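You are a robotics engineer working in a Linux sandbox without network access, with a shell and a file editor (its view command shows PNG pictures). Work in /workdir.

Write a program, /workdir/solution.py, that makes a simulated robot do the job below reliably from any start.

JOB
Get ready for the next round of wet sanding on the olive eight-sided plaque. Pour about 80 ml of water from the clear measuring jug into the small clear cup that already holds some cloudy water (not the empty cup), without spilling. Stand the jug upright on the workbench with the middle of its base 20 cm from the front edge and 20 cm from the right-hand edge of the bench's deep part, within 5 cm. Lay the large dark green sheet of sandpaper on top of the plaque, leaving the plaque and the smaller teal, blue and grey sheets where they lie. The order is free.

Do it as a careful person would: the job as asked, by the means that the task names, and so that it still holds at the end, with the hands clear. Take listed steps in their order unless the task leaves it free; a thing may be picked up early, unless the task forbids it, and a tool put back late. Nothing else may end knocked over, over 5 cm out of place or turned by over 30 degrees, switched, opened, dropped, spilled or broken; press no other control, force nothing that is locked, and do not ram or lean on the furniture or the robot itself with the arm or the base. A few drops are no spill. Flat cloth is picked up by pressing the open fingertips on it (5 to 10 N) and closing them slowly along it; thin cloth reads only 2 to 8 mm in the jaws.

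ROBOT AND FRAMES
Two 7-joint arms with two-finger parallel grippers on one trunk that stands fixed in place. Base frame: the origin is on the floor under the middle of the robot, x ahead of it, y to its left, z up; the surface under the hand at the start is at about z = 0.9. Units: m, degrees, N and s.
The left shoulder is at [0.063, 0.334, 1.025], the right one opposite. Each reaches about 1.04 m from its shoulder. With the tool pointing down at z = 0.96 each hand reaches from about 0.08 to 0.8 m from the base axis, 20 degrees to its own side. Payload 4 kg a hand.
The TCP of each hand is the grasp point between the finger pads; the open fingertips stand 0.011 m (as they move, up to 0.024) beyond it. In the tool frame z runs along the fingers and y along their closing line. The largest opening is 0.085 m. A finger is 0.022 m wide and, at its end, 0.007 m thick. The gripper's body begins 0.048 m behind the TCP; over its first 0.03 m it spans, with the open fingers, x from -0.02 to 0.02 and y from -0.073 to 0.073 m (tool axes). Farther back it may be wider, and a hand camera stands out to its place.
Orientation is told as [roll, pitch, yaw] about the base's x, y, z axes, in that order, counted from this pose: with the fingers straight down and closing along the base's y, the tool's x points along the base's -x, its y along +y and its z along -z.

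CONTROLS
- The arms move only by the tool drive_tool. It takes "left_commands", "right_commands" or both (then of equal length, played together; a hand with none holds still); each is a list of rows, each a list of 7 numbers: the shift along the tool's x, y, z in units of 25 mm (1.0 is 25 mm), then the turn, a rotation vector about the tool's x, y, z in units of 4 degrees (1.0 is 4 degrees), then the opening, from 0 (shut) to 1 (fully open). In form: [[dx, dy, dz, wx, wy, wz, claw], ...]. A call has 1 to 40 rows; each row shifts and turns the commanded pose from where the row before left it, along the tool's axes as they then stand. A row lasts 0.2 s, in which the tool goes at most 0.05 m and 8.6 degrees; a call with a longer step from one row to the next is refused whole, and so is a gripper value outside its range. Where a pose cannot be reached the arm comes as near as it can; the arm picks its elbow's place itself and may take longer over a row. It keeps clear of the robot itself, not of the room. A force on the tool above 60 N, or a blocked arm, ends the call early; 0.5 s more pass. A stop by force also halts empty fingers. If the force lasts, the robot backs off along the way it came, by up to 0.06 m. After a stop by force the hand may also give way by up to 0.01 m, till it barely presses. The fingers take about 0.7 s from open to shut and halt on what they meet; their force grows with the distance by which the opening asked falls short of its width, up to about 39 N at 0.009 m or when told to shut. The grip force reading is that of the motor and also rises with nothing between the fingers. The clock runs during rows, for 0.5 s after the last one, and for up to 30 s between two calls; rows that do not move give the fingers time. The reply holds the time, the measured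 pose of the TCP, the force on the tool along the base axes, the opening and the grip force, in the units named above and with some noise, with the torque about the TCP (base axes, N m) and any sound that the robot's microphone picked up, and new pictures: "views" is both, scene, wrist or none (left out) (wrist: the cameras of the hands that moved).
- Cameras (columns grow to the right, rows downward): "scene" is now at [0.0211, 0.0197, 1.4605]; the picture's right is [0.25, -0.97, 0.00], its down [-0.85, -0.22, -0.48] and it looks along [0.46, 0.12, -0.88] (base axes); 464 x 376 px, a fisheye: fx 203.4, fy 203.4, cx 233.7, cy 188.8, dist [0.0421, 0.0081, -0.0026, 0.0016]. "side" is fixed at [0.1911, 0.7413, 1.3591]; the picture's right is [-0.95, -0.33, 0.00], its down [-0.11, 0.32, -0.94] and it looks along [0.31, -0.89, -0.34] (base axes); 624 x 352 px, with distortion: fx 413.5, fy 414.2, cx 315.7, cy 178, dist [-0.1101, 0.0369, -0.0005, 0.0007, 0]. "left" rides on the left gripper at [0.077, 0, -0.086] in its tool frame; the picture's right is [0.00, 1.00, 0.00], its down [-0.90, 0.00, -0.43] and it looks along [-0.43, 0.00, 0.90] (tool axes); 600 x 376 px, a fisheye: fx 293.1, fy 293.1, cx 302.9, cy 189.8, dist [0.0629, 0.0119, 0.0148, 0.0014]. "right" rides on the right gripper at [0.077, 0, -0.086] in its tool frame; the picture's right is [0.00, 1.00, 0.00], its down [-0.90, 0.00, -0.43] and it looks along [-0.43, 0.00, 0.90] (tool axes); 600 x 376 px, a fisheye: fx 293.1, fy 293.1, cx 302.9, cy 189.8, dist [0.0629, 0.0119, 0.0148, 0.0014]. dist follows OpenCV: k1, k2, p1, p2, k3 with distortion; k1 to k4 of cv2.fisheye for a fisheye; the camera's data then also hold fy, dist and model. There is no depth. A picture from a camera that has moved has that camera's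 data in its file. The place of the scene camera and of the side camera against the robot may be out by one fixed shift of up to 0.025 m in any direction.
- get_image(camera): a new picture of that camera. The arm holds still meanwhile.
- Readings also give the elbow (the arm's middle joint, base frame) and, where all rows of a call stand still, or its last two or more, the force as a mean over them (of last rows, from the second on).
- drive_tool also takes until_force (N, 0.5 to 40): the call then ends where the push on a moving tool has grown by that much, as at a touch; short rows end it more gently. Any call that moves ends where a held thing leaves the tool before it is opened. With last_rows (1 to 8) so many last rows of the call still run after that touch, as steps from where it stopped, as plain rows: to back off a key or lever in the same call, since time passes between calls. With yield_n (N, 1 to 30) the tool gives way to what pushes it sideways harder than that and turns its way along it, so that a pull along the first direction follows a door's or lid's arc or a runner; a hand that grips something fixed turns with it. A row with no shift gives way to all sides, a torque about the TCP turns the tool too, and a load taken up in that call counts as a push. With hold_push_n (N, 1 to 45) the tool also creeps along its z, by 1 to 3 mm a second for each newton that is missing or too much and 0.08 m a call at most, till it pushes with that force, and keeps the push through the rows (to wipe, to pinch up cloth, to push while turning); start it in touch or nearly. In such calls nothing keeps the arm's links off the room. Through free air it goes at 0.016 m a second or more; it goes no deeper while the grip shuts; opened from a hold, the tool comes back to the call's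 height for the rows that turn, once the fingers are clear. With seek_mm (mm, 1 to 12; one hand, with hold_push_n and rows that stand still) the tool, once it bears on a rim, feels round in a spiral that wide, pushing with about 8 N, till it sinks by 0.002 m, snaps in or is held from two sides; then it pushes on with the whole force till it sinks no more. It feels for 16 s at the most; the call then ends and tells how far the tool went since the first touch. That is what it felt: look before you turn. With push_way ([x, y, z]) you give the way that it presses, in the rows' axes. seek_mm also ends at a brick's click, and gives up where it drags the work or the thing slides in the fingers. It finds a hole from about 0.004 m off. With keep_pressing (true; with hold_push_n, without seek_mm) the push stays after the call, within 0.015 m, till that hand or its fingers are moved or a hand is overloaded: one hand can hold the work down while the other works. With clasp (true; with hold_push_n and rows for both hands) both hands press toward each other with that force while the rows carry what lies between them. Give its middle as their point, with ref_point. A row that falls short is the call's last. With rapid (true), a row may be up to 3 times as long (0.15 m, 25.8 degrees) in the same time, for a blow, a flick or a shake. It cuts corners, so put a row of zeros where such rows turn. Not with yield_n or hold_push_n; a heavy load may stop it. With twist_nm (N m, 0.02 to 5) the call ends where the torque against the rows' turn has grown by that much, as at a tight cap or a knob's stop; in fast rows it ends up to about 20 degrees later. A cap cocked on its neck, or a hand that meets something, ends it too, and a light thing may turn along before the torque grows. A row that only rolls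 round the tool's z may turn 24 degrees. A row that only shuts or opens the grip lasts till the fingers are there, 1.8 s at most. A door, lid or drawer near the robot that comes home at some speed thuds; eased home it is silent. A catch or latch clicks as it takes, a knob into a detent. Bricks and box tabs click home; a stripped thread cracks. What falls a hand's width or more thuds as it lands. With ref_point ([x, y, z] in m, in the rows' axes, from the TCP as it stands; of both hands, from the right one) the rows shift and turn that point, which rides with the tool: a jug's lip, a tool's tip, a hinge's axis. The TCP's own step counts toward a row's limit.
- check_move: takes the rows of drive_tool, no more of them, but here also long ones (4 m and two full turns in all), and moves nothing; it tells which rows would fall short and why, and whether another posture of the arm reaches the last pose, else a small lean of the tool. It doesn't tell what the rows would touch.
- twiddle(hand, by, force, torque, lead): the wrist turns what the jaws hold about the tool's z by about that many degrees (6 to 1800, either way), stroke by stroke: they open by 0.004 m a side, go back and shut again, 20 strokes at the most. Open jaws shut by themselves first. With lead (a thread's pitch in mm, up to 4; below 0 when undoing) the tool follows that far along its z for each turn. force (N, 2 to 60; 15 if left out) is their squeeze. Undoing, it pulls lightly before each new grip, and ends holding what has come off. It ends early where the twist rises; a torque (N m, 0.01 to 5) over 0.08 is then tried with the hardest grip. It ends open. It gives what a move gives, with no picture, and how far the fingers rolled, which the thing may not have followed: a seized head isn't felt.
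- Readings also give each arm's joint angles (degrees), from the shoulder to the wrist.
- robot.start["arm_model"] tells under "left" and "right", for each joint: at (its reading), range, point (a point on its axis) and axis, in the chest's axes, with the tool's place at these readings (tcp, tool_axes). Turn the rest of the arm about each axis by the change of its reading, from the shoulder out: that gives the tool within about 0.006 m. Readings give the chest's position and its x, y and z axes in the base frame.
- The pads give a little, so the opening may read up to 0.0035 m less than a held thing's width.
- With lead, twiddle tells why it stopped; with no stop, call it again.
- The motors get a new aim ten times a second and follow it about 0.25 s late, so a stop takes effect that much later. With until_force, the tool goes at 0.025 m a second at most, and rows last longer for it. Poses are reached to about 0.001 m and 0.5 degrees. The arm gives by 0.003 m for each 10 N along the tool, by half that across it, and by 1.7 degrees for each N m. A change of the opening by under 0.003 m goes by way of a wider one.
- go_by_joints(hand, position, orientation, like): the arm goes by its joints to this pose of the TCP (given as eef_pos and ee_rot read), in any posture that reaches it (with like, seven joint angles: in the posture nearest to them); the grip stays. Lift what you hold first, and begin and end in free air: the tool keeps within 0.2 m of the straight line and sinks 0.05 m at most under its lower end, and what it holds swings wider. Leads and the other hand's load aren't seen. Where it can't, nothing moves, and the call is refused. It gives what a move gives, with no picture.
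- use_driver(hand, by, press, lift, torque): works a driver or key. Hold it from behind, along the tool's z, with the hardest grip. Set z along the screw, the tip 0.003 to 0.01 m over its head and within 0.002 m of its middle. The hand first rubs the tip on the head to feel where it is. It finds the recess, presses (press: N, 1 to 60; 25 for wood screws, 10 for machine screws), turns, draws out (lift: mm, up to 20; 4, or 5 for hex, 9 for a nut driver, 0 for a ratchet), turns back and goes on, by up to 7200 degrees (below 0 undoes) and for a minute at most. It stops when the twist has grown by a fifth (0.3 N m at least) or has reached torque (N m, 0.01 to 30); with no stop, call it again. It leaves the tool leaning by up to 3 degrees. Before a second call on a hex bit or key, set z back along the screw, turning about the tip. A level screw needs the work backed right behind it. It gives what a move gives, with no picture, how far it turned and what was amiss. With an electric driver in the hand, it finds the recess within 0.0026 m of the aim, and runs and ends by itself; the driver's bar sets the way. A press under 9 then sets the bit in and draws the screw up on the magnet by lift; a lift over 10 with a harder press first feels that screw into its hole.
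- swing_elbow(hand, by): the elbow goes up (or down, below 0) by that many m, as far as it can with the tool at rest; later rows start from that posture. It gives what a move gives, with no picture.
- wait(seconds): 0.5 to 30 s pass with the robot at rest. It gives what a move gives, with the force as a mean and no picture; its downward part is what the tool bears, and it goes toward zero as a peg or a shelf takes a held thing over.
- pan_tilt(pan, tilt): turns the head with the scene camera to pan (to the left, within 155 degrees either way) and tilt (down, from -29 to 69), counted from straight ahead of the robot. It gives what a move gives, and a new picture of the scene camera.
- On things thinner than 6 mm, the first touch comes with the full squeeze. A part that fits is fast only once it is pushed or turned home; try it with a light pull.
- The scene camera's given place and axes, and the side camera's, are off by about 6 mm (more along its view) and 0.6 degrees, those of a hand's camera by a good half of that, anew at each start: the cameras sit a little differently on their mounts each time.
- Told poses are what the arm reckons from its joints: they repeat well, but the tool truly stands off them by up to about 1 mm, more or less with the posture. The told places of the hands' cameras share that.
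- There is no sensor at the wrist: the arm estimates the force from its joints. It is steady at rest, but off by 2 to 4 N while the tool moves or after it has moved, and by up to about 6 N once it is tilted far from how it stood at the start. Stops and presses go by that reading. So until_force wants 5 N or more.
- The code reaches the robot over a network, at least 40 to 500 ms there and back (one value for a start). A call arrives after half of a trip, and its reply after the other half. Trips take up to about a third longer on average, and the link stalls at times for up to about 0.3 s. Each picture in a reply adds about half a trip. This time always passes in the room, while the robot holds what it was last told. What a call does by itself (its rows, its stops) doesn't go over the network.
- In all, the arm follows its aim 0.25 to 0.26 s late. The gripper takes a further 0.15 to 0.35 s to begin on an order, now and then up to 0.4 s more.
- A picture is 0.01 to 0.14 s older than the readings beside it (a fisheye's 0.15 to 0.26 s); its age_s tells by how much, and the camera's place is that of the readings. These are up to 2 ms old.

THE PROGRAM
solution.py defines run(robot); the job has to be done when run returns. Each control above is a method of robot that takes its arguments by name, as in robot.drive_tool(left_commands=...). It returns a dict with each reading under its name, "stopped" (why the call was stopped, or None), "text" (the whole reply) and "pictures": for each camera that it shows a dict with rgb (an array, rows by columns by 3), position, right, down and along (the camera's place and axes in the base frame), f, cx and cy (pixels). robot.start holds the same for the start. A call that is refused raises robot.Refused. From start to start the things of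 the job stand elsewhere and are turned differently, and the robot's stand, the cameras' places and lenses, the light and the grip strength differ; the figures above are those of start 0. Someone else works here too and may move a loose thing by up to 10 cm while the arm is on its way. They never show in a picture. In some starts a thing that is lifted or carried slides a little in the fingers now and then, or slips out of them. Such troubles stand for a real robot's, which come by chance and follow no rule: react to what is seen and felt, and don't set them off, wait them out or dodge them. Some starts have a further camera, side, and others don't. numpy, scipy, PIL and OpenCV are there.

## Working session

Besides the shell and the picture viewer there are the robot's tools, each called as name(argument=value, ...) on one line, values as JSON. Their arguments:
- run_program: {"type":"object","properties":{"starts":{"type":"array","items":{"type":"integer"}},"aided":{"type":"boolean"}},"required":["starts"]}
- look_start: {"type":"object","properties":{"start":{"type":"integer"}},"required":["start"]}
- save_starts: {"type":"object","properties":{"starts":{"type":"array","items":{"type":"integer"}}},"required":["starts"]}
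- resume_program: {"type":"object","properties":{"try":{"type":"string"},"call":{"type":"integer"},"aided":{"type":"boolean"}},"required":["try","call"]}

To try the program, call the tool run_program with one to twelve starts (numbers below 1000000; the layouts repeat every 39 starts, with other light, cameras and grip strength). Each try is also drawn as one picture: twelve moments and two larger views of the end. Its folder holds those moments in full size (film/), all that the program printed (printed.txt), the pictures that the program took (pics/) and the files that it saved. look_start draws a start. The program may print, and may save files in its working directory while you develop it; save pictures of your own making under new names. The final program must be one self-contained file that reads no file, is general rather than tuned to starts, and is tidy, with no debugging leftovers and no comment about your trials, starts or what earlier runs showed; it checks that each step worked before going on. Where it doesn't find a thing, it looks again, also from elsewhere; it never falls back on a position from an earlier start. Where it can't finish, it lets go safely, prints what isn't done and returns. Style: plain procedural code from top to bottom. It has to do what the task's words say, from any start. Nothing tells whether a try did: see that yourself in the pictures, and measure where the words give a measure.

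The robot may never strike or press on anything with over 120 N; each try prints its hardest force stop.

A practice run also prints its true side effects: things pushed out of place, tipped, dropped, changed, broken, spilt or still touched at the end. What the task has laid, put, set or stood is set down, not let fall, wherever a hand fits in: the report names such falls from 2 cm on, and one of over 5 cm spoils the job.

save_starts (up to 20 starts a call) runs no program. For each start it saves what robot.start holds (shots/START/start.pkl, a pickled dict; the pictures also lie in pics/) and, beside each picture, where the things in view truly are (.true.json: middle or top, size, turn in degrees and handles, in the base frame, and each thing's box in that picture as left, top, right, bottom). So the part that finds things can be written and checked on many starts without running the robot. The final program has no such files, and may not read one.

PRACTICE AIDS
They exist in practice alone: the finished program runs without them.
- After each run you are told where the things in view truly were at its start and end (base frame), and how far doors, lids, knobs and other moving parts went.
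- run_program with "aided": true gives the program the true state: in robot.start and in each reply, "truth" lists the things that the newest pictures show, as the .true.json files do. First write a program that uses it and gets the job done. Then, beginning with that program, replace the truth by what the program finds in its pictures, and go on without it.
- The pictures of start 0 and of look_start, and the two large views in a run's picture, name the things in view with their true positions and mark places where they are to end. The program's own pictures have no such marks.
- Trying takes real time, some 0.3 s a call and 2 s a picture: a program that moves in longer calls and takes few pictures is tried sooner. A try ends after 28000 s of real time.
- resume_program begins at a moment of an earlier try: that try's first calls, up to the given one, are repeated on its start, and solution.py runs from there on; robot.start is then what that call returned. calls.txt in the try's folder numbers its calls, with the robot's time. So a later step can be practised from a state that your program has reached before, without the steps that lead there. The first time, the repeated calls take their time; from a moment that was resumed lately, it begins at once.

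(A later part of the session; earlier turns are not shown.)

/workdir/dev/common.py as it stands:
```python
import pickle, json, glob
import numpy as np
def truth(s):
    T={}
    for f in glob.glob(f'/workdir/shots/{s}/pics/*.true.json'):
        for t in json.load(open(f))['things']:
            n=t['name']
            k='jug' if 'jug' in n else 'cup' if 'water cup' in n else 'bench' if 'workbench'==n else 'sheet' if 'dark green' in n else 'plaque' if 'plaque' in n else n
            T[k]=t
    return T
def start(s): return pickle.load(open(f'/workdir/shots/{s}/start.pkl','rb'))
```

View /tmp/s0_right.png

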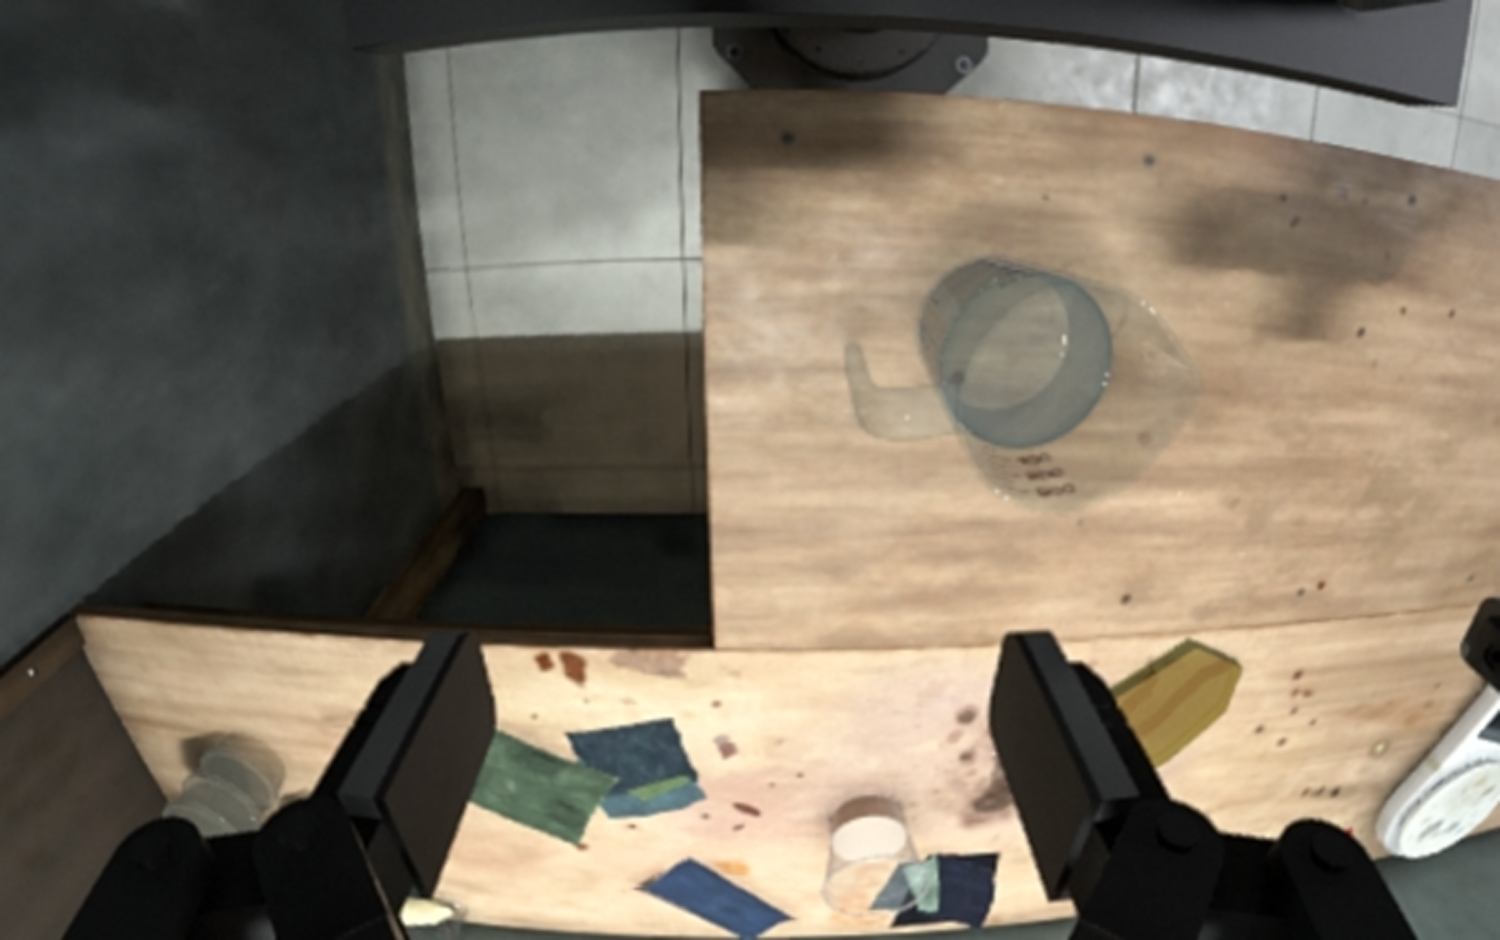

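View /tmp/s0_side.png

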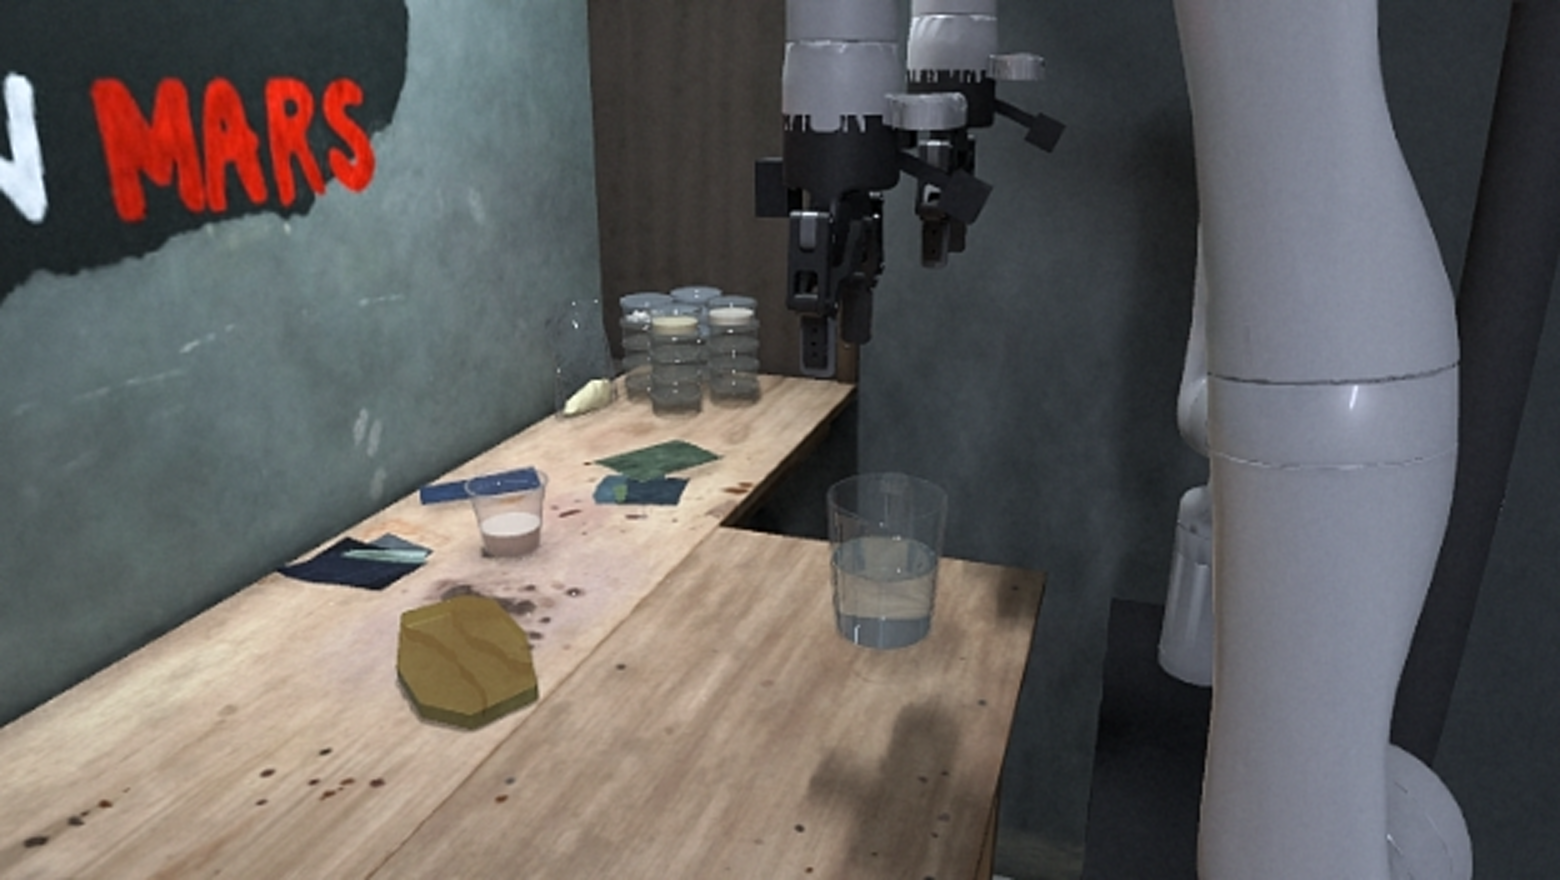

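```bash
cd /workdir; cat > /tmp/t.py <<'E'
import sys; sys.path.insert(0,'/workdir/dev')
from common import *
import cv2
def mont(ims,cols,sz):
    ims=[cv2.resize(i,sz,interpolation=cv2.INTER_AREA) for i in ims]
    while len(ims)%cols: ims.append(np.zeros_like(ims[0]))
    return np.vstack([np.hstack(ims[i:i+cols]) for i in range(0,len(ims),cols)])
for c,sz in (('scene',(464,376)),('side',(624,352)),('right',(600,376))):
    cv2.imwrite(f'/tmp/m_{c}.png',mont([start(s)['pictures'][c]['rgb'][:,:,::-1] for s in (1,2,3,12,13,29,32,33,35)],3,sz))
for s in range(0,39,3):
    print(s,[(c,p['rgb'].shape,p['f'],p.get('model')) for c,p in start(s)['pictures'].items()])
E
python3 /tmp/t.py
```

```text
0 [('scene', (376, 464, 3), 203.4, 'fisheye'), ('right', (376, 600, 3), 293.1, 'fisheye'), ('left', (376, 600, 3), 293.1, 'fisheye'), ('side', (352, 624, 3), 413.5, 'radial')]
3 [('scene', (376, 464, 3), 203.4, 'fisheye'), ('right', (376, 600, 3), 293.1, 'fisheye'), ('left', (376, 600, 3), 293.1, 'fisheye'), ('side', (352, 624, 3), 427.6, 'radial')]
6 [('scene', (376, 464, 3), 203.4, 'fisheye'), ('right', (376, 600, 3), 293.1, 'fisheye'), ('left', (376, 600, 3), 293.1, 'fisheye'), ('side', (352, 624, 3), 427.6, 'radial')]
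9 [('scene', (376, 464, 3), 203.4, 'fisheye'), ('right', (376, 600, 3), 293.1, 'fisheye'), ('left', (376, 600, 3), 293.1, 'fisheye'), ('side', (352, 624, 3), 353.0, 'radial')]
12 [('scene', (376, 464, 3), 203.4, 'fisheye'), ('right', (376, 600, 3), 293.1, 'fisheye'), ('left', (376, 600, 3), 293.1, 'fisheye'), ('side', (352, 624, 3), 427.6, 'radial')]
15 [('scene', (376, 464, 3), 203.4, 'fisheye'), ('right', (376, 600, 3), 293.1, 'fisheye'), ('left', (376, 600, 3), 293.1, 'fisheye'), ('side', (352, 624, 3), 427.6, 'radial')]
18 [('scene', (376, 464, 3), 203.4, 'fisheye'), ('right', (376, 600, 3), 293.1, 'fisheye'), ('left', (376, 600, 3), 293.1, 'fisheye'), ('side', (352, 624, 3), 384.3, 'radial')]
21 [('scene', (376, 464, 3), 203.4, 'fisheye'), ('right', (376, 600, 3), 293.1, 'fisheye'), ('left', (376, 600, 3), 293.1, 'fisheye'), ('side', (352, 624, 3), 362.6, 'radial')]
24 [('scene', (376, 464, 3), 203.4, 'fisheye'), ('right', (376, 600, 3), 293.1, 'fisheye'), ('left', (376, 600, 3), 293.1, 'fisheye'), ('side', (352, 624, 3), 341.9, 'radial')]
27 [('scene', (376, 464, 3), 203.4, 'fisheye'), ('right', (376, 600, 3), 293.1, 'fisheye'), ('left', (376, 600, 3), 293.1, 'fisheye'), ('side', (352, 624, 3), 427.6, 'radial')]
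30 [('scene', (376, 464, 3), 203.4, 'fisheye'), ('right', (376, 600, 3), 293.1, 'fisheye'), ('left', (376, 600, 3), 293.1, 'fisheye'), ('side', (352, 624, 3), 427.6, 'radial')]
33 [('scene', (376, 464, 3), 203.4, 'fisheye'), ('right', (376, 600, 3), 293.1, 'fisheye'), ('left', (376, 600, 3), 293.1, 'fisheye'), ('side', (352, 624, 3), 363.8, 'radial')]
36 [('scene', (376, 464, 3), 203.4, 'fisheye'), ('right', (376, 600, 3), 293.1, 'fisheye'), ('left', (376, 600, 3), 293.1, 'fisheye'), ('side', (352, 624, 3), 427.6, 'radial')]
```

View /tmp/m_scene.png

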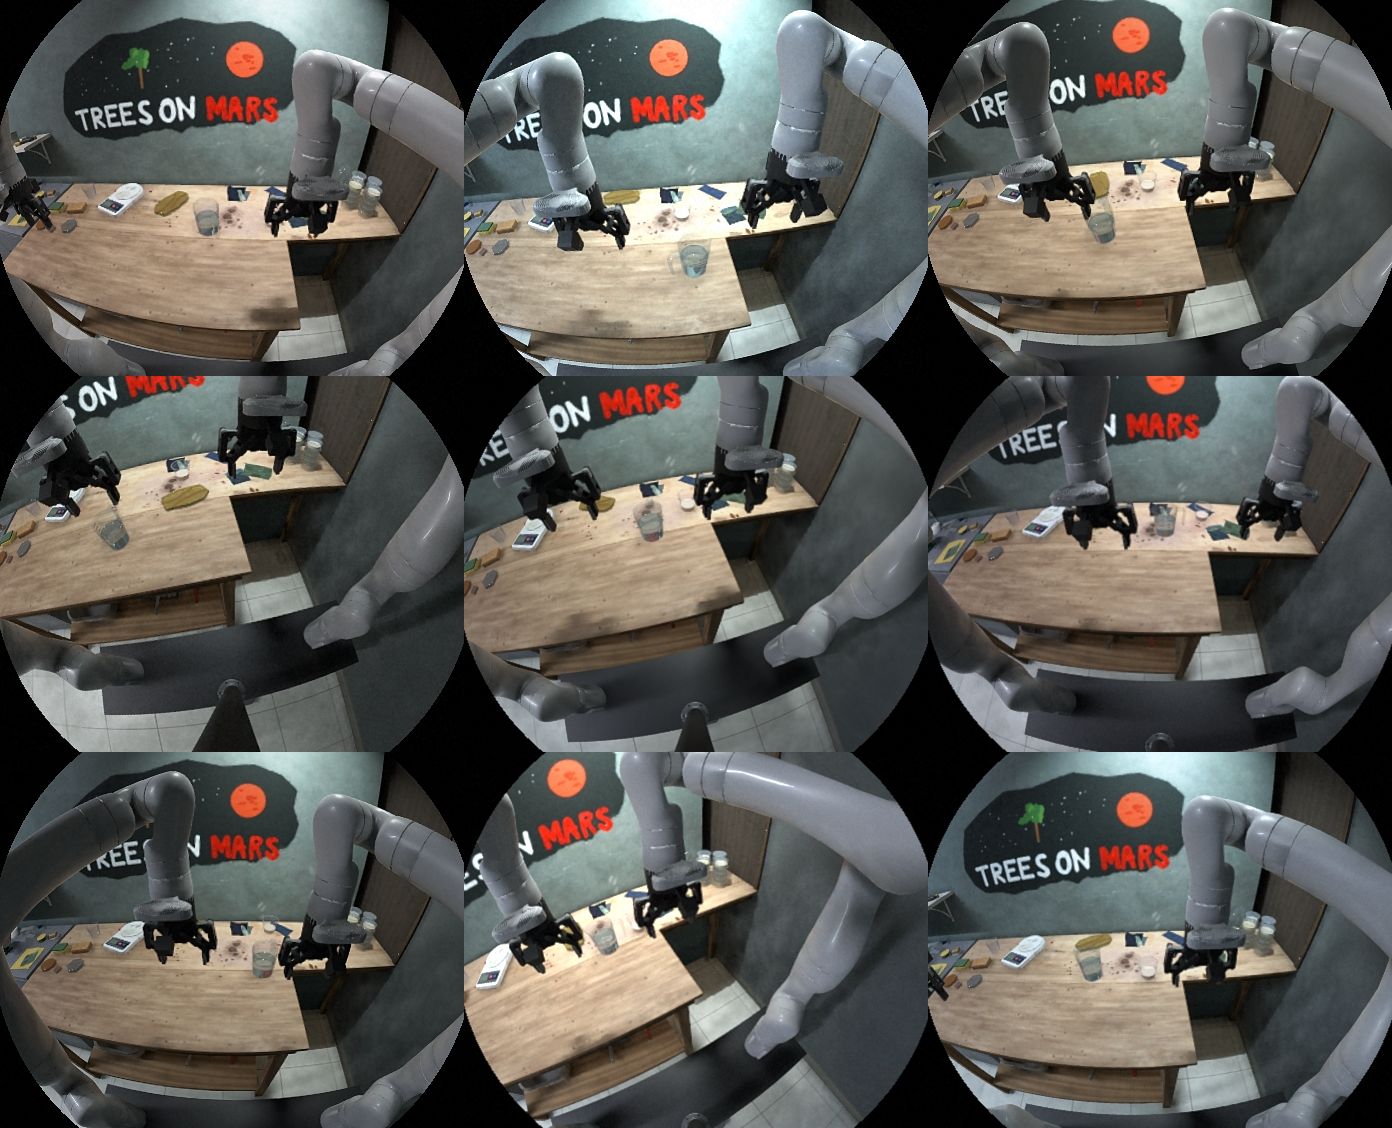

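View /tmp/m_side.png

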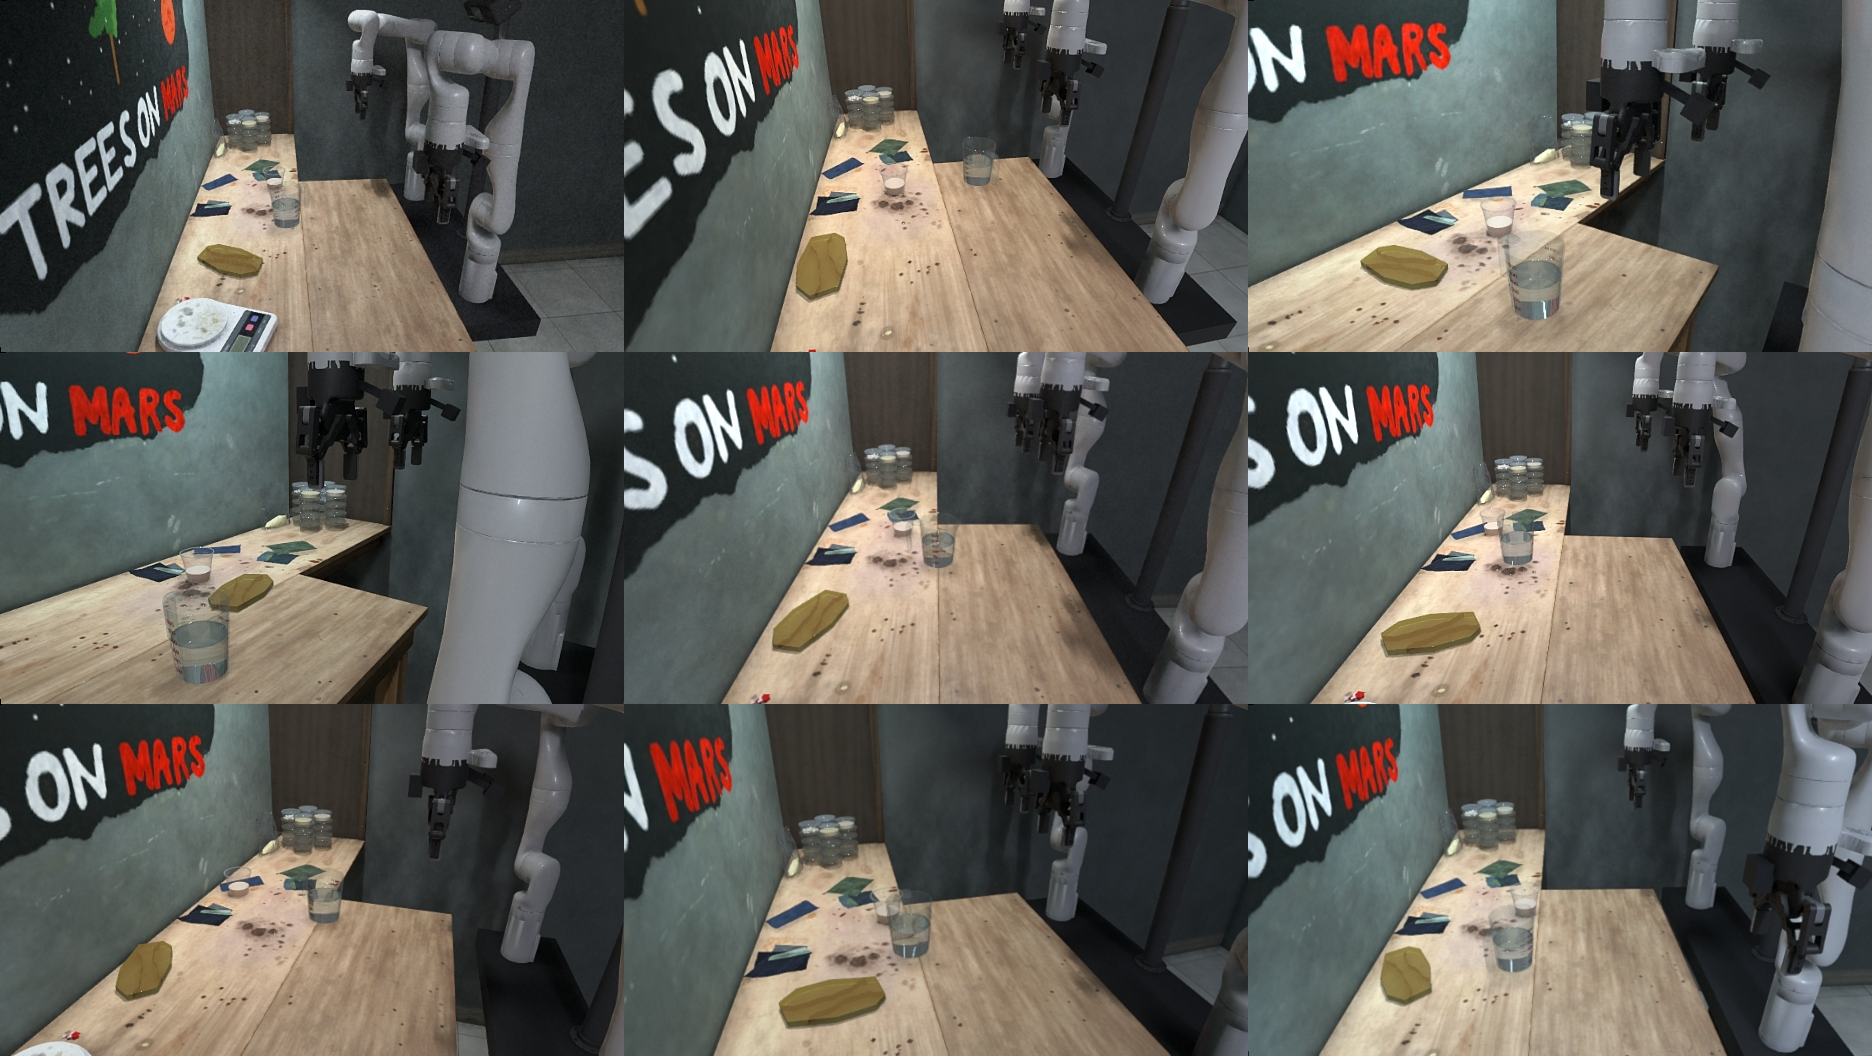

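```bash
cd /workdir; cat > dev/lib0.py <<'E'
import numpy as np, cv2, pickle, time
from scipy.spatial.transform import Rotation as Rot
DOWN=np.diag([-1.,1.,-1.])
S={}
LOG=[]
def note(r,tag=''):
    S['r']=r
    if r.get('pictures'):
        LOG.append((tag,{k:v for k,v in r.items() if k!='text'}))
    if 'truth' in r:
        for t in (r['truth']['things'] if isinstance(r['truth'],dict) else r['truth']): S.setdefault('T',{})[t['name']]=t
    return r
def dump(): pickle.dump(LOG,open('log.pkl','wb'))
def T(k):
    return [t for n,t in S['T'].items() if k in n][0]
def pose(h):
    r=S['r']
    return np.array(r[h+'_eef_pos']), Rot.from_euler('xyz',r[h+'_ee_rot'],degrees=True).as_matrix()@DOWN
def ori(yaw,pitch=0,roll=0):
    return Rot.from_euler('xyz',[roll,pitch,yaw],degrees=True).as_matrix()@DOWN
def rows_to(p,R,way,claw,v=0.04,w=7):
    rows=[]
    for q,Q in way:
        q=np.array(q,float)
        rv=Rot.from_matrix(R.T@Q).as_rotvec()
        n=max(1,int(np.ceil(max(np.linalg.norm(q-p)/v,np.degrees(np.linalg.norm(rv))/w))))
        d=(q-p)/n
        for i in range(n):
            rows.append([*(R.T@d/0.025),*(np.degrees(rv)/n/4),claw])
            R=R@Rot.from_rotvec(rv/n).as_matrix()
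        p=q
    return [[float(x) for x in r] for r in rows]
def move(robot,h,way,claw,v=0.04,w=7,**kw):
    rows=rows_to(*pose(h),way,claw,v,w)
    for i in range(0,len(rows),40):
        r=note(robot.drive_tool(**{h+'_commands':rows[i:i+40]},**kw))
        if r['stopped']: print('STOP',r['stopped']); break
    p,R=pose(h)
    e=np.linalg.norm(p-way[-1][0]); a=np.degrees(Rot.from_matrix(R.T@way[-1][1]).magnitude())
    if e>0.003 or a>1.5: print('short',h,way[-1][0],round(e,4),round(a,1))
    return r
def grip(robot,h,c,n=1,**kw):
    return note(robot.drive_tool(**{h+'_commands':[[0,0,0,0,0,0,c]]*n},**kw))
def pic(robot,c,tag=''):
    return note(robot.get_image(camera=c),tag)
CAMP=np.array([0.077,0,-0.086]); CAMA=np.array([-0.43,0,0.903])
def view(target,az,el,dist):
    R=ori(az,-(90-el-25.5))
    c=np.array(target)-dist*(R@CAMA)
    return c-R@CAMP,R
def brief(h):
    r=S['r']; return f"t={r['time_s']} p={r[h+'_eef_pos']} rot={r[h+'_ee_rot']} F={r[h+'_force']} tq={r[h+'_wrist_torque']} w={r[h+'_width']} g={r[h+'_grip_force']}"
E
cat > dev/e1.py <<'E'
def run(robot):
    note(robot.start,'start')
    print(robot.start['truth'])
    print([a for a in dir(robot) if not a.startswith('_')])
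    try:
        r=move(robot,'left',[([0.33,0.5,1.22],ori(20))],1); print(r['text'])
        pic(robot,'left','far')
        r=note(robot.pan_tilt(pan=0,tilt=45),'head'); print(r['text'])
        j=np.array(T('jug')['centre'])
        for az,el,d in [(0,64.5,0.25),(0,90,0.25),(0,90,0.2),(60,64.5,0.24),(98,45,0.25),(98,25,0.26),(60,25,0.26),(60,64,0.3)]:
            move(robot,'right',[view(j,az,el,d)],1); pic(robot,'right',f'jug{az}_{el}')
        c=np.array(T('water cup')['centre'])
        for az,el,d in [(0,64.5,0.33),(0,64.5,0.2),(30,40,0.2),(30,25,0.2),(30,64,0.3)]:
            move(robot,'right',[view(c,az,el,d)],1); pic(robot,'right',f'cup{az}_{el}')
        s=np.array(T('dark green')['centre'])
        for az,el,d in [(0,64.5,0.3),(0,40,0.22),(-28,70,0.2)]:
            move(robot,'right',[view(s,az,el,d)],1); pic(robot,'right',f'sheet{az}_{el}')
        print(robot.check_move(right_commands=[[-20,0,0,0,0,0,1]]))
        R=ori(-29)
        move(robot,'right',[(s+[0,0,0.04],R)],0.7)
        r=move(robot,'right',[(s+[0,0,0.0],R)],0.7,v=0.003,until_force=6); print(r['text'])
        pic(robot,'right','touch')
        r=note(robot.drive_tool(right_commands=[[0,0,0,0,0,0,float(x)] for x in np.linspace(0.7,0,15)],hold_push_n=7)); print(r['text'])
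        pic(robot,'right','pinch'); pic(robot,'side','pinch')
        p,_=pose('right')
        move(robot,'right',[(p+[0,0,0.12],R)],0,v=0.015); print(brief('right'))
        pic(robot,'right','lift'); pic(robot,'side','lift'); print(T('dark green'))
        q=np.array(T('plaque')['centre'])
        move(robot,'right',[(p+[0,0,0.2],R),(q+[0,0,0.2],ori(35))],0,v=0.03)
        r=move(robot,'right',[(q+[0,0,0.05],ori(35))],0,v=0.02)
        r=move(robot,'right',[(q+[0,0,0.01],ori(35))],0,v=0.003,until_force=5); print(brief('right'))
        p,R=pose('right')
        move(robot,'right',[(p+[0,0,0.004],R)],0)
        note(robot.drive_tool(right_commands=[[0,0,0,0,0,0,float(x)] for x in np.linspace(0,1,10)]))
        move(robot,'right',[(p+[0,0,0.12],R)],1,v=0.02)
        pic(robot,'right','laid'); pic(robot,'side','laid'); print(T('dark green'))
        print(S['T'])
    finally: dump()
E
cat dev/lib0.py dev/e1.py > solution.py
```

```text
(no output)
```

run_program(starts=[0], aided=true)

```text
start 0: the program crashed; ended at 7 s after 5 calls; force stops 0; side effects: none; picture: runs/003_start0/film.png
truly, at the start (base frame, m): measuring jug middle [0.357, -0.041, 0.962], turned -82.0 degrees; clear plastic water cup middle [0.754, -0.068, 0.936], turned -131.0 degrees; workbench top [0.59, 0.462, 0.9], turned -90.0 degrees; dark green eight-hundred-grit sandpaper middle [0.719, -0.347, 0.902], its own corners [[0.703, -0.264, 0.905], [0.641, -0.375, 0.904], [0.735, -0.424, 0.9], [0.801, -0.313, 0.9]], 100% lying open; green resin and wood plaque middle [0.665, 0.14, 0.907], turned 35.0 degrees
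truly, at the end (base frame, m): measuring jug middle [0.357, -0.041, 0.962], turned -82.0 degrees; clear plastic water cup middle [0.754, -0.068, 0.936], turned -131.0 degrees; workbench top [0.59, 0.462, 0.9], turned -90.0 degrees; dark green eight-hundred-grit sandpaper middle [0.719, -0.347, 0.902], its own corners [[0.703, -0.264, 0.905], [0.641, -0.375, 0.904], [0.735, -0.424, 0.9], [0.801, -0.313, 0.9]], 100% lying open; green resin and wood plaque middle [0.665, 0.14, 0.907], turned 35.0 degrees
_corners': [[0.703, -0.264, 0.905], [0.641, -0.375, 0.904], [0.735, -0.424, 0.9], [0.801, -0.313, 0.9]], 'lies_open': 1.0}, {'name': 'green resin and wood plaque', 'centre': [0.665, 0.14, 0.907], 'size': [0.11, 0.197, 0.014], 'yaw': 35.0, 'tilt': 0, 'foot_top_z': [0.9, 0.914]}]
['Refused', 'start']
time_s: 3.5
left_eef_pos: [0.3298, 0.4997, 1.2193]
left_ee_rot: [-0.2, 0.4, 19.9]
left_force: [0.1, 1.0, -0.7]
left_wrist_torque: [-0.08, 0.13, 0.09]
left_width: 0.085
left_grip_force: 0.0
left_joint angles: [72.8, -14.6, 83.7, 73.7, 14.9, 107.7, 175.4]
left_elbow: [0.041, 0.4291, 1.4339]
right_eef_pos: [0.3408, -0.1601, 1.2115]
right_ee_rot: [0.0, -0.1, 0.0]
right_force: [2.1, -1.0, -0.4]
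right_wrist_torque: [0.19, 0.19, -0.04]
right_width: 0.085
right_grip_force: 0.1
right_joint angles: [31.4, 3.1, 0.3, 72.9, 0.1, 103.9, 149.0]
right_elbow: [0.0822, -0.323, 1.4448]
left joints allow a turn about the tool's z of: [20.0, -360.0]
chest position: [0.0, -0.0001, 1.0249]
chest axes: [[1.0, 0.0, 0.0], [0.0, 1.0, 0.0001], [0.0, -0.0001, 1.0]]
head pan, tilt: [14.3, 61.5]
time_s: 4.9
left_eef_pos: [0.3297, 0.4998, 1.2194]
left_ee_rot: [0.0, 0.3, 19.9]
left_force: [0.5, 0.0, -1.4]
left_wrist_torque: [0.19, 0.12, 0.06]
left_width: 0.085
left_grip_force: 0.0
left_joint angles: [72.3, -14.4, 83.3, 73.8, 15.0, 107.6, 175.5]
left_elbow: [0.0411, 0.427, 1.4341]
right_eef_pos: [0.3408, -0.1598, 1.2114]
right_ee_rot: [-0.1, 0.0, 0.0]
right_force: [-0.3, -0.3, 0.0]
right_wrist_torque: [0.06, -0.12, -0.02]
right_width: 0.085
right_grip_force: 0.1
right_joint angles: [31.4, 3.2, 0.3, 72.9, 0.1, 104.0, 149.0]
right_elbow: [0.0829, -0.323, 1.445]
chest position: [0.0, 0.0, 1.0249]
chest axes: [[1.0, 0.0, 0.0], [0.0, 1.0, 0.0], [0.0, 0.0, 1.0]]
head pan, tilt: [0.1, 45.1]
Traceback (most recent call last):
  File "solution.py", line 63, in run
    move(robot,'right',[view(j,az,el,d)],1); pic(robot,'right',f'jug{az}_{el}')
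    ~~~~^^^^^^^^^^^^^^^^^^^^^^^^^^^^^^^^^^^
  File "solution.py", line 34, in move
    rows=rows_to(*pose(h),way,claw,v,w)
                  ~~~~^^^
  File "solution.py", line 18, in pose
    return np.array(r[h+'_eef_pos']), Rot.from_euler('xyz',r[h+'_ee_rot'],degrees=True).as_matrix()@DOWN
                    ~^^^^^^^^^^^^^^
KeyError: 'right_eef_pos'
```

```bash
cd /workdir; python3 - <<'E'
s=open('dev/lib0.py').read()
s=s.replace("""    S['r']=r
    if r.get('pictures'):
        LOG.append((tag,{k:v for k,v in r.items() if k!='text'}))""","""    S['r']={**S.get('r',{}),**r}
    if r.get('pictures'):
        LOG.append((tag,{k:v for k,v in S['r'].items() if k!='text'}))""")
open('dev/lib0.py','w').write(s)
E
cat dev/lib0.py dev/e1.py > solution.py; ls -R runs/003_start0; cat runs/003_start0/calls.txt | cut -c1-200
```

```text
runs/003_start0:
calls.txt
film
film.png
log.pkl
pics
printed.txt
solution.py

runs/003_start0/film:
00_0s.png
01_0s.png
02_0s.png
03_5s.png
04_5s.png
05_5s.png
06_5s.png
07_5s.png
08_5s.png
09_7s.png
10_7s.png
11_7s.png

runs/003_start0/pics:
000_left.json
000_left.png
000_right.json
000_right.png
000_scene.json
000_scene.png
000_side.json
000_side.png
002_left.json
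002_left.png
003_scene.json
003_scene.png
005_right.json
005_right.png
1 3.5 s drive_tool
2 3.6 s get_image
3 4.9 s pan_tilt
4 6.7 s drive_tool
5 6.8 s get_image
```

run_program(starts=[0], aided=true)

```text
start 0: the program ran to its end; ended at 70 s after 54 calls; force stops 0; side effects: none; picture: runs/004_start0/film.png
truly, at the start (base frame, m): measuring jug middle [0.357, -0.041, 0.962], turned -82.0 degrees; clear plastic water cup middle [0.754, -0.068, 0.936], turned -131.0 degrees; workbench top [0.59, 0.462, 0.9], turned -90.0 degrees; dark green eight-hundred-grit sandpaper middle [0.719, -0.347, 0.902], its own corners [[0.703, -0.264, 0.905], [0.641, -0.375, 0.904], [0.735, -0.424, 0.9], [0.801, -0.313, 0.9]], 100% lying open; green resin and wood plaque middle [0.665, 0.14, 0.907], turned 35.0 degrees
truly, at the end (base frame, m): measuring jug middle [0.357, -0.041, 0.962], turned -82.0 degrees; clear plastic water cup middle [0.772, -0.025, 0.936], turned -151.0 degrees; workbench top [0.59, 0.462, 0.9], turned -90.0 degrees; dark green eight-hundred-grit sandpaper middle [0.675, -0.009, 0.909], its own corners [[0.609, 0.025, 0.903], [0.638, -0.07, 0.9], [0.739, -0.037, 0.906], [0.714, 0.054, 0.9]], 83% lying open; green resin and wood plaque middle [0.665, 0.14, 0.907], turned 35.0 degrees; narrow twelve-hundred-grit sandpaper strip middle [0.863, -0.004, 0.903], its own corners [[0.813, -0.001, 0.902], [0.831, -0.028, 0.901], [0.902, -0.004, 0.902], [0.906, 0.015, 0.903]], 100% lying open; grey four-hundred-grit sandpaper middle [0.867, 0.007, 0.9], its own corners [[0.826, 0.062, 0.9], [0.825, -0.032, 0.9], [0.901, -0.054, 0.9], [0.916, 0.048, 0.9]], 100% lying open; black fifteen-hundred-grit sandpaper middle [0.875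, 0.023, 0.901], its own corners [[0.819, 0.061, 0.901], [0.814, -0.007, 0.901], [0.936, -0.029, 0.901], [0.93, 0.069, 0.901]], 100% lying open; dark blue thousand-grit sandpaper middle [0.879, 0.032, 0.902], its own corners [[0.845, 0.06, 0.902], [0.809, 0.001, 0.902], [0.909, -0.005, 0.902], [0.946, 0.066, 0.904]], 100% lying open; olive sandpaper scrap middle [0.714, -0.251, 0.901], its own corners [[0.707, -0.223, 0.902], [0.716, -0.281, 0.901], [0.73, -0.268, 0.901], [0.73, -0.268, 0.901]], 100% lying open; dark slate three-twenty-grit sandpaper middle [0.678, -0.265, 0.901], its own corners [[0.638, -0.226, 0.902], [0.646, -0.314, 0.901], [0.721, -0.301, 0.901], [0.708, -0.222, 0.901]], 100% lying open; worn teal two-forty-grit sandpaper middle [0.705, -0.267, 0.9], its own corners [[0.657, -0.228, 0.9], [0.679, -0.318, 0.9], [0.748, -0.305, 0.9], [0.73, -0.218, 0.9]], 100% lying open; curled shiny blue two-thousand-grit sandpaper middle [0.879, -0.193, 0.903], its own corners [[0.806, -0.215, 0.903], [0.86, -0.275, 0.9], [0.86, -0.275, 0.9], [0.907, -0.12, 0.905]], 100% lying open
ip': {'name': 'narrow twelve-hundred-grit sandpaper strip', 'centre': [0.863, -0.004, 0.903], 'corners': [[0.902, -0.004, 0.902], [0.906, 0.015, 0.903], [0.813, -0.001, 0.902], [0.831, -0.028, 0.901]], 'top_z': 0.904, 'own_corners': [[0.813, -0.001, 0.902], [0.831, -0.028, 0.901], [0.902, -0.004, 0.902], [0.906, 0.015, 0.903]], 'lies_open': 1.0}, 'grey four-hundred-grit sandpaper': {'name': 'grey four-hundred-grit sandpaper', 'centre': [0.867, 0.007, 0.9], 'corners': [[0.916, 0.048, 0.9], [0.826, 0.062, 0.9], [0.825, -0.032, 0.9], [0.901, -0.054, 0.9]], 'top_z': 0.9, 'own_corners': [[0.826, 0.062, 0.9], [0.825, -0.032, 0.9], [0.901, -0.054, 0.9], [0.916, 0.048, 0.9]], 'lies_open': 1.0},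 'black fifteen-hundred-grit sandpaper': {'name': 'black fifteen-hundred-grit sandpaper', 'centre': [0.875, 0.023, 0.901], 'corners': [[0.936, -0.029, 0.901], [0.93, 0.069, 0.901], [0.819, 0.061, 0.901], [0.814, -0.007, 0.901]], 'top_z': 0.901, 'own_corners': [[0.819, 0.061, 0.901], [0.814, -0.007, 0.901], [0.936, -0.029, 0.901], [0.93, 0.069, 0.901]], 'lies_open': 1.0}, 'dark blue thousand-grit sandpaper': {'name': 'dark blue thousand-grit sandpaper', 'centre': [0.879, 0.032, 0.902], 'corners': [[0.946, 0.066, 0.904], [0.845, 0.06, 0.902], [0.809, 0.001, 0.902], [0.909, -0.005, 0.902]], 'top_z': 0.904, 'own_corners': [[0.845, 0.06, 0.902], [0.809, 0.001, 0.902], [0.909, -0.005, 0.902], [0.946, 0.066, 0.904]], 'lies_open': 1.0}, 'curled shiny blue two-thousand-grit sandpaper': {'name': 'curled shiny blue two-thousand-grit sandpaper', 'centre': [0.879, -0.193, 0.903], 'corners': [[0.949, -0.169, 0.902], [0.907, -0.12, 0.905], [0.806, -0.215, 0.903], [0.86, -0.275, 0.9]], 'top_z': 0.909, 'own_corners': [[0.806, -0.215, 0.903], [0.86, -0.275, 0.9], [0.86, -0.275, 0.9], [0.907, -0.12, 0.905]], 'lies_open': 1.0}, 'lid': {'name': 'lid', 'centre': [0.781, -0.535, 0.957], 'size': [0.079, 0.075, 0.006], 'yaw': -43.0, 'tilt': 0, 'foot_top_z': [0.955, 0.96]}, 'tub of cream glow powder': {'name': 'tub of cream glow powder', 'centre': [0.78, -0.536, 1.035], 'size': [0.072, 0.069, 0.028], 'yaw': 98.0, 'tilt': 0, 'foot_top_z': [1.02, 1.049]}, 'empty clear tub': {'name': 'empty clear tub', 'centre': [0.781, -0.535, 0.944], 'size': [0.072, 0.069, 0.028], 'yaw': -43.0, 'tilt': 0, 'foot_top_z': [0.93, 0.958]}, 'tub of white pearl powder': {'name': 'tub of white pearl powder', 'centre': [0.727, -0.611, 1.035], 'size': [0.072, 0.069, 0.028], 'yaw': 98.0, 'tilt': 0, 'foot_top_z': [1.02, 1.049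]}}
```

```bash
cd /workdir; tail -n +42 runs/004_start0/printed.txt | grep -v -e '^left' -e '^chest' -e '^head' | head -n -1 | cut -c1-700
```

```text
short right [ 0.6891  -0.068    1.14799] 0.1035 17.1
short right [ 0.745  -0.068   1.0306] 0.167 14.7
short right [ 0.70757103 -0.09480578  1.12043918] 0.0369 12.2
{'stopped': None, 'text': 'right hand would fall short: row 1 (row 1: joint 4 at its end (1 is at the shoulder); short by 0.498 m and 0.0 degrees; no clear posture reaches the last pose from here)', 'right hand would fall short': 'row 1 (row 1: joint 4 at its end (1 is at the shoulder); short by 0.498 m and 0.0 degrees; no clear posture reaches the last pose from here)', 'truth': [{'name': 'measuring jug', 'centre': [0.357, -0.041, 0.962], 'size': [0.148, 0.1, 0.125], 'yaw': -82.0, 'tilt': 0, 'foot_top_z': [0.9, 1.025], 'handles': [[0.366, -0.108, 0.969]]}, {'name': 'clear plastic water cup', 'centre': [0.754, -0.068, 0.936], 'size': [0.078, 0.078, 0.071], 'yaw': -131.0, 'tilt': 0, 'foot_top
STOP stopped in row 11 (right hand): the force on the tool changed by as much as was asked; the commanded pose now lies on the row's line, as far along as the tool got
short right [ 0.719 -0.347  0.902] 0.0183 0.2
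time_s: 41.5
right_eef_pos: [0.7191, -0.3474, 0.9203]
right_ee_rot: [0.1, 0.0, -28.8]
right_force: [1.7, -1.6, 1.0]
right_wrist_torque: [0.09, 0.15, 0.01]
right_width: 0.0593
right_grip_force: 0.4
right_joint angles: [-17.8, 69.1, -76.3, 39.2, 66.3, 97.8, 130.7]
right_elbow: [0.429, -0.459, 1.181]
right joints allow a turn about the tool's z of: [320.0, -40.0]
stopped in row 11 (right hand): the force on the tool changed by as much as was asked; the commanded pose now lies on the row's line, as far along as the tool got
time_s: 50.2
right_eef_pos: [0.7201, -0.348, 0.9255]
right_ee_rot: [0.1, -0.2, -29.1]
right_force: [-1.6, 0.4, 6.9]
right_mean force: [-0.89, 0.01, 7.4]
right_wrist_torque: [-0.14, -0.27, -0.04]
right_width: 0.0031
right_grip_force: 4.4
right_joint angles: [-17.5, 68.6, -75.8, 38.4, 65.9, 98.1, 130.9]
right_elbow: [0.4289, -0.457, 1.1841]
right joints allow a turn about the tool's z of: [320.0, -40.0]
short right [ 0.7201 -0.348   1.0455] 0.0054 0.1
t=53.0 p=[0.7186, -0.3469, 1.0404] rot=[-0.1, 0.0, -29.1] F=[1.4, -0.6, 1.6] tq=[0.04, 0.15, 0.06] w=0.0016 g=38.6
{'name': 'dark green eight-hundred-grit sandpaper', 'centre': [0.72, -0.344, 1.012], 'corners': [[0.788, -0.336, 0.995], [0.69, -0.286, 0.993], [0.656, -0.349, 0.994], [0.746, -0.402, 1.0]], 'top_z': 1.039, 'own_corners': [[0.69, -0.286, 0.993], [0.656, -0.349, 0.994], [0.746, -0.402, 1.0], [0.788, -0.336, 0.995]], 'lies_open': 0.64}
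short right [0.665 0.14  1.107] 0.4946 64.2
short right [0.665 0.14  0.957] 0.189 24.1
short right [0.665 0.14  0.917] 0.1623 19.4
t=63.3 p=[0.6775, -0.0123, 0.9717] rot=[0.3, -1.0, 15.6] F=[0.5, -1.2, -0.1] tq=[0.23, -0.06, -0.14] w=0.0016 g=38.6
short right [ 0.6775 -0.0123  1.0917] 0.1124 0.2
{'name': 'dark green eight-hundred-grit sandpaper', 'centre': [0.675, -0.009, 0.909], 'corners': [[0.739, -0.037, 0.906], [0.714, 0.054, 0.9], [0.609, 0.025, 0.903], [0.638, -0.07, 0.9]], 'top_z': 0.933, 'own_corners': [[0.609, 0.025, 0.903], [0.638, -0.07, 0.9], [0.739, -0.037, 0.906], [0.714, 0.054, 0.9]], 'lies_open': 0.83}
```

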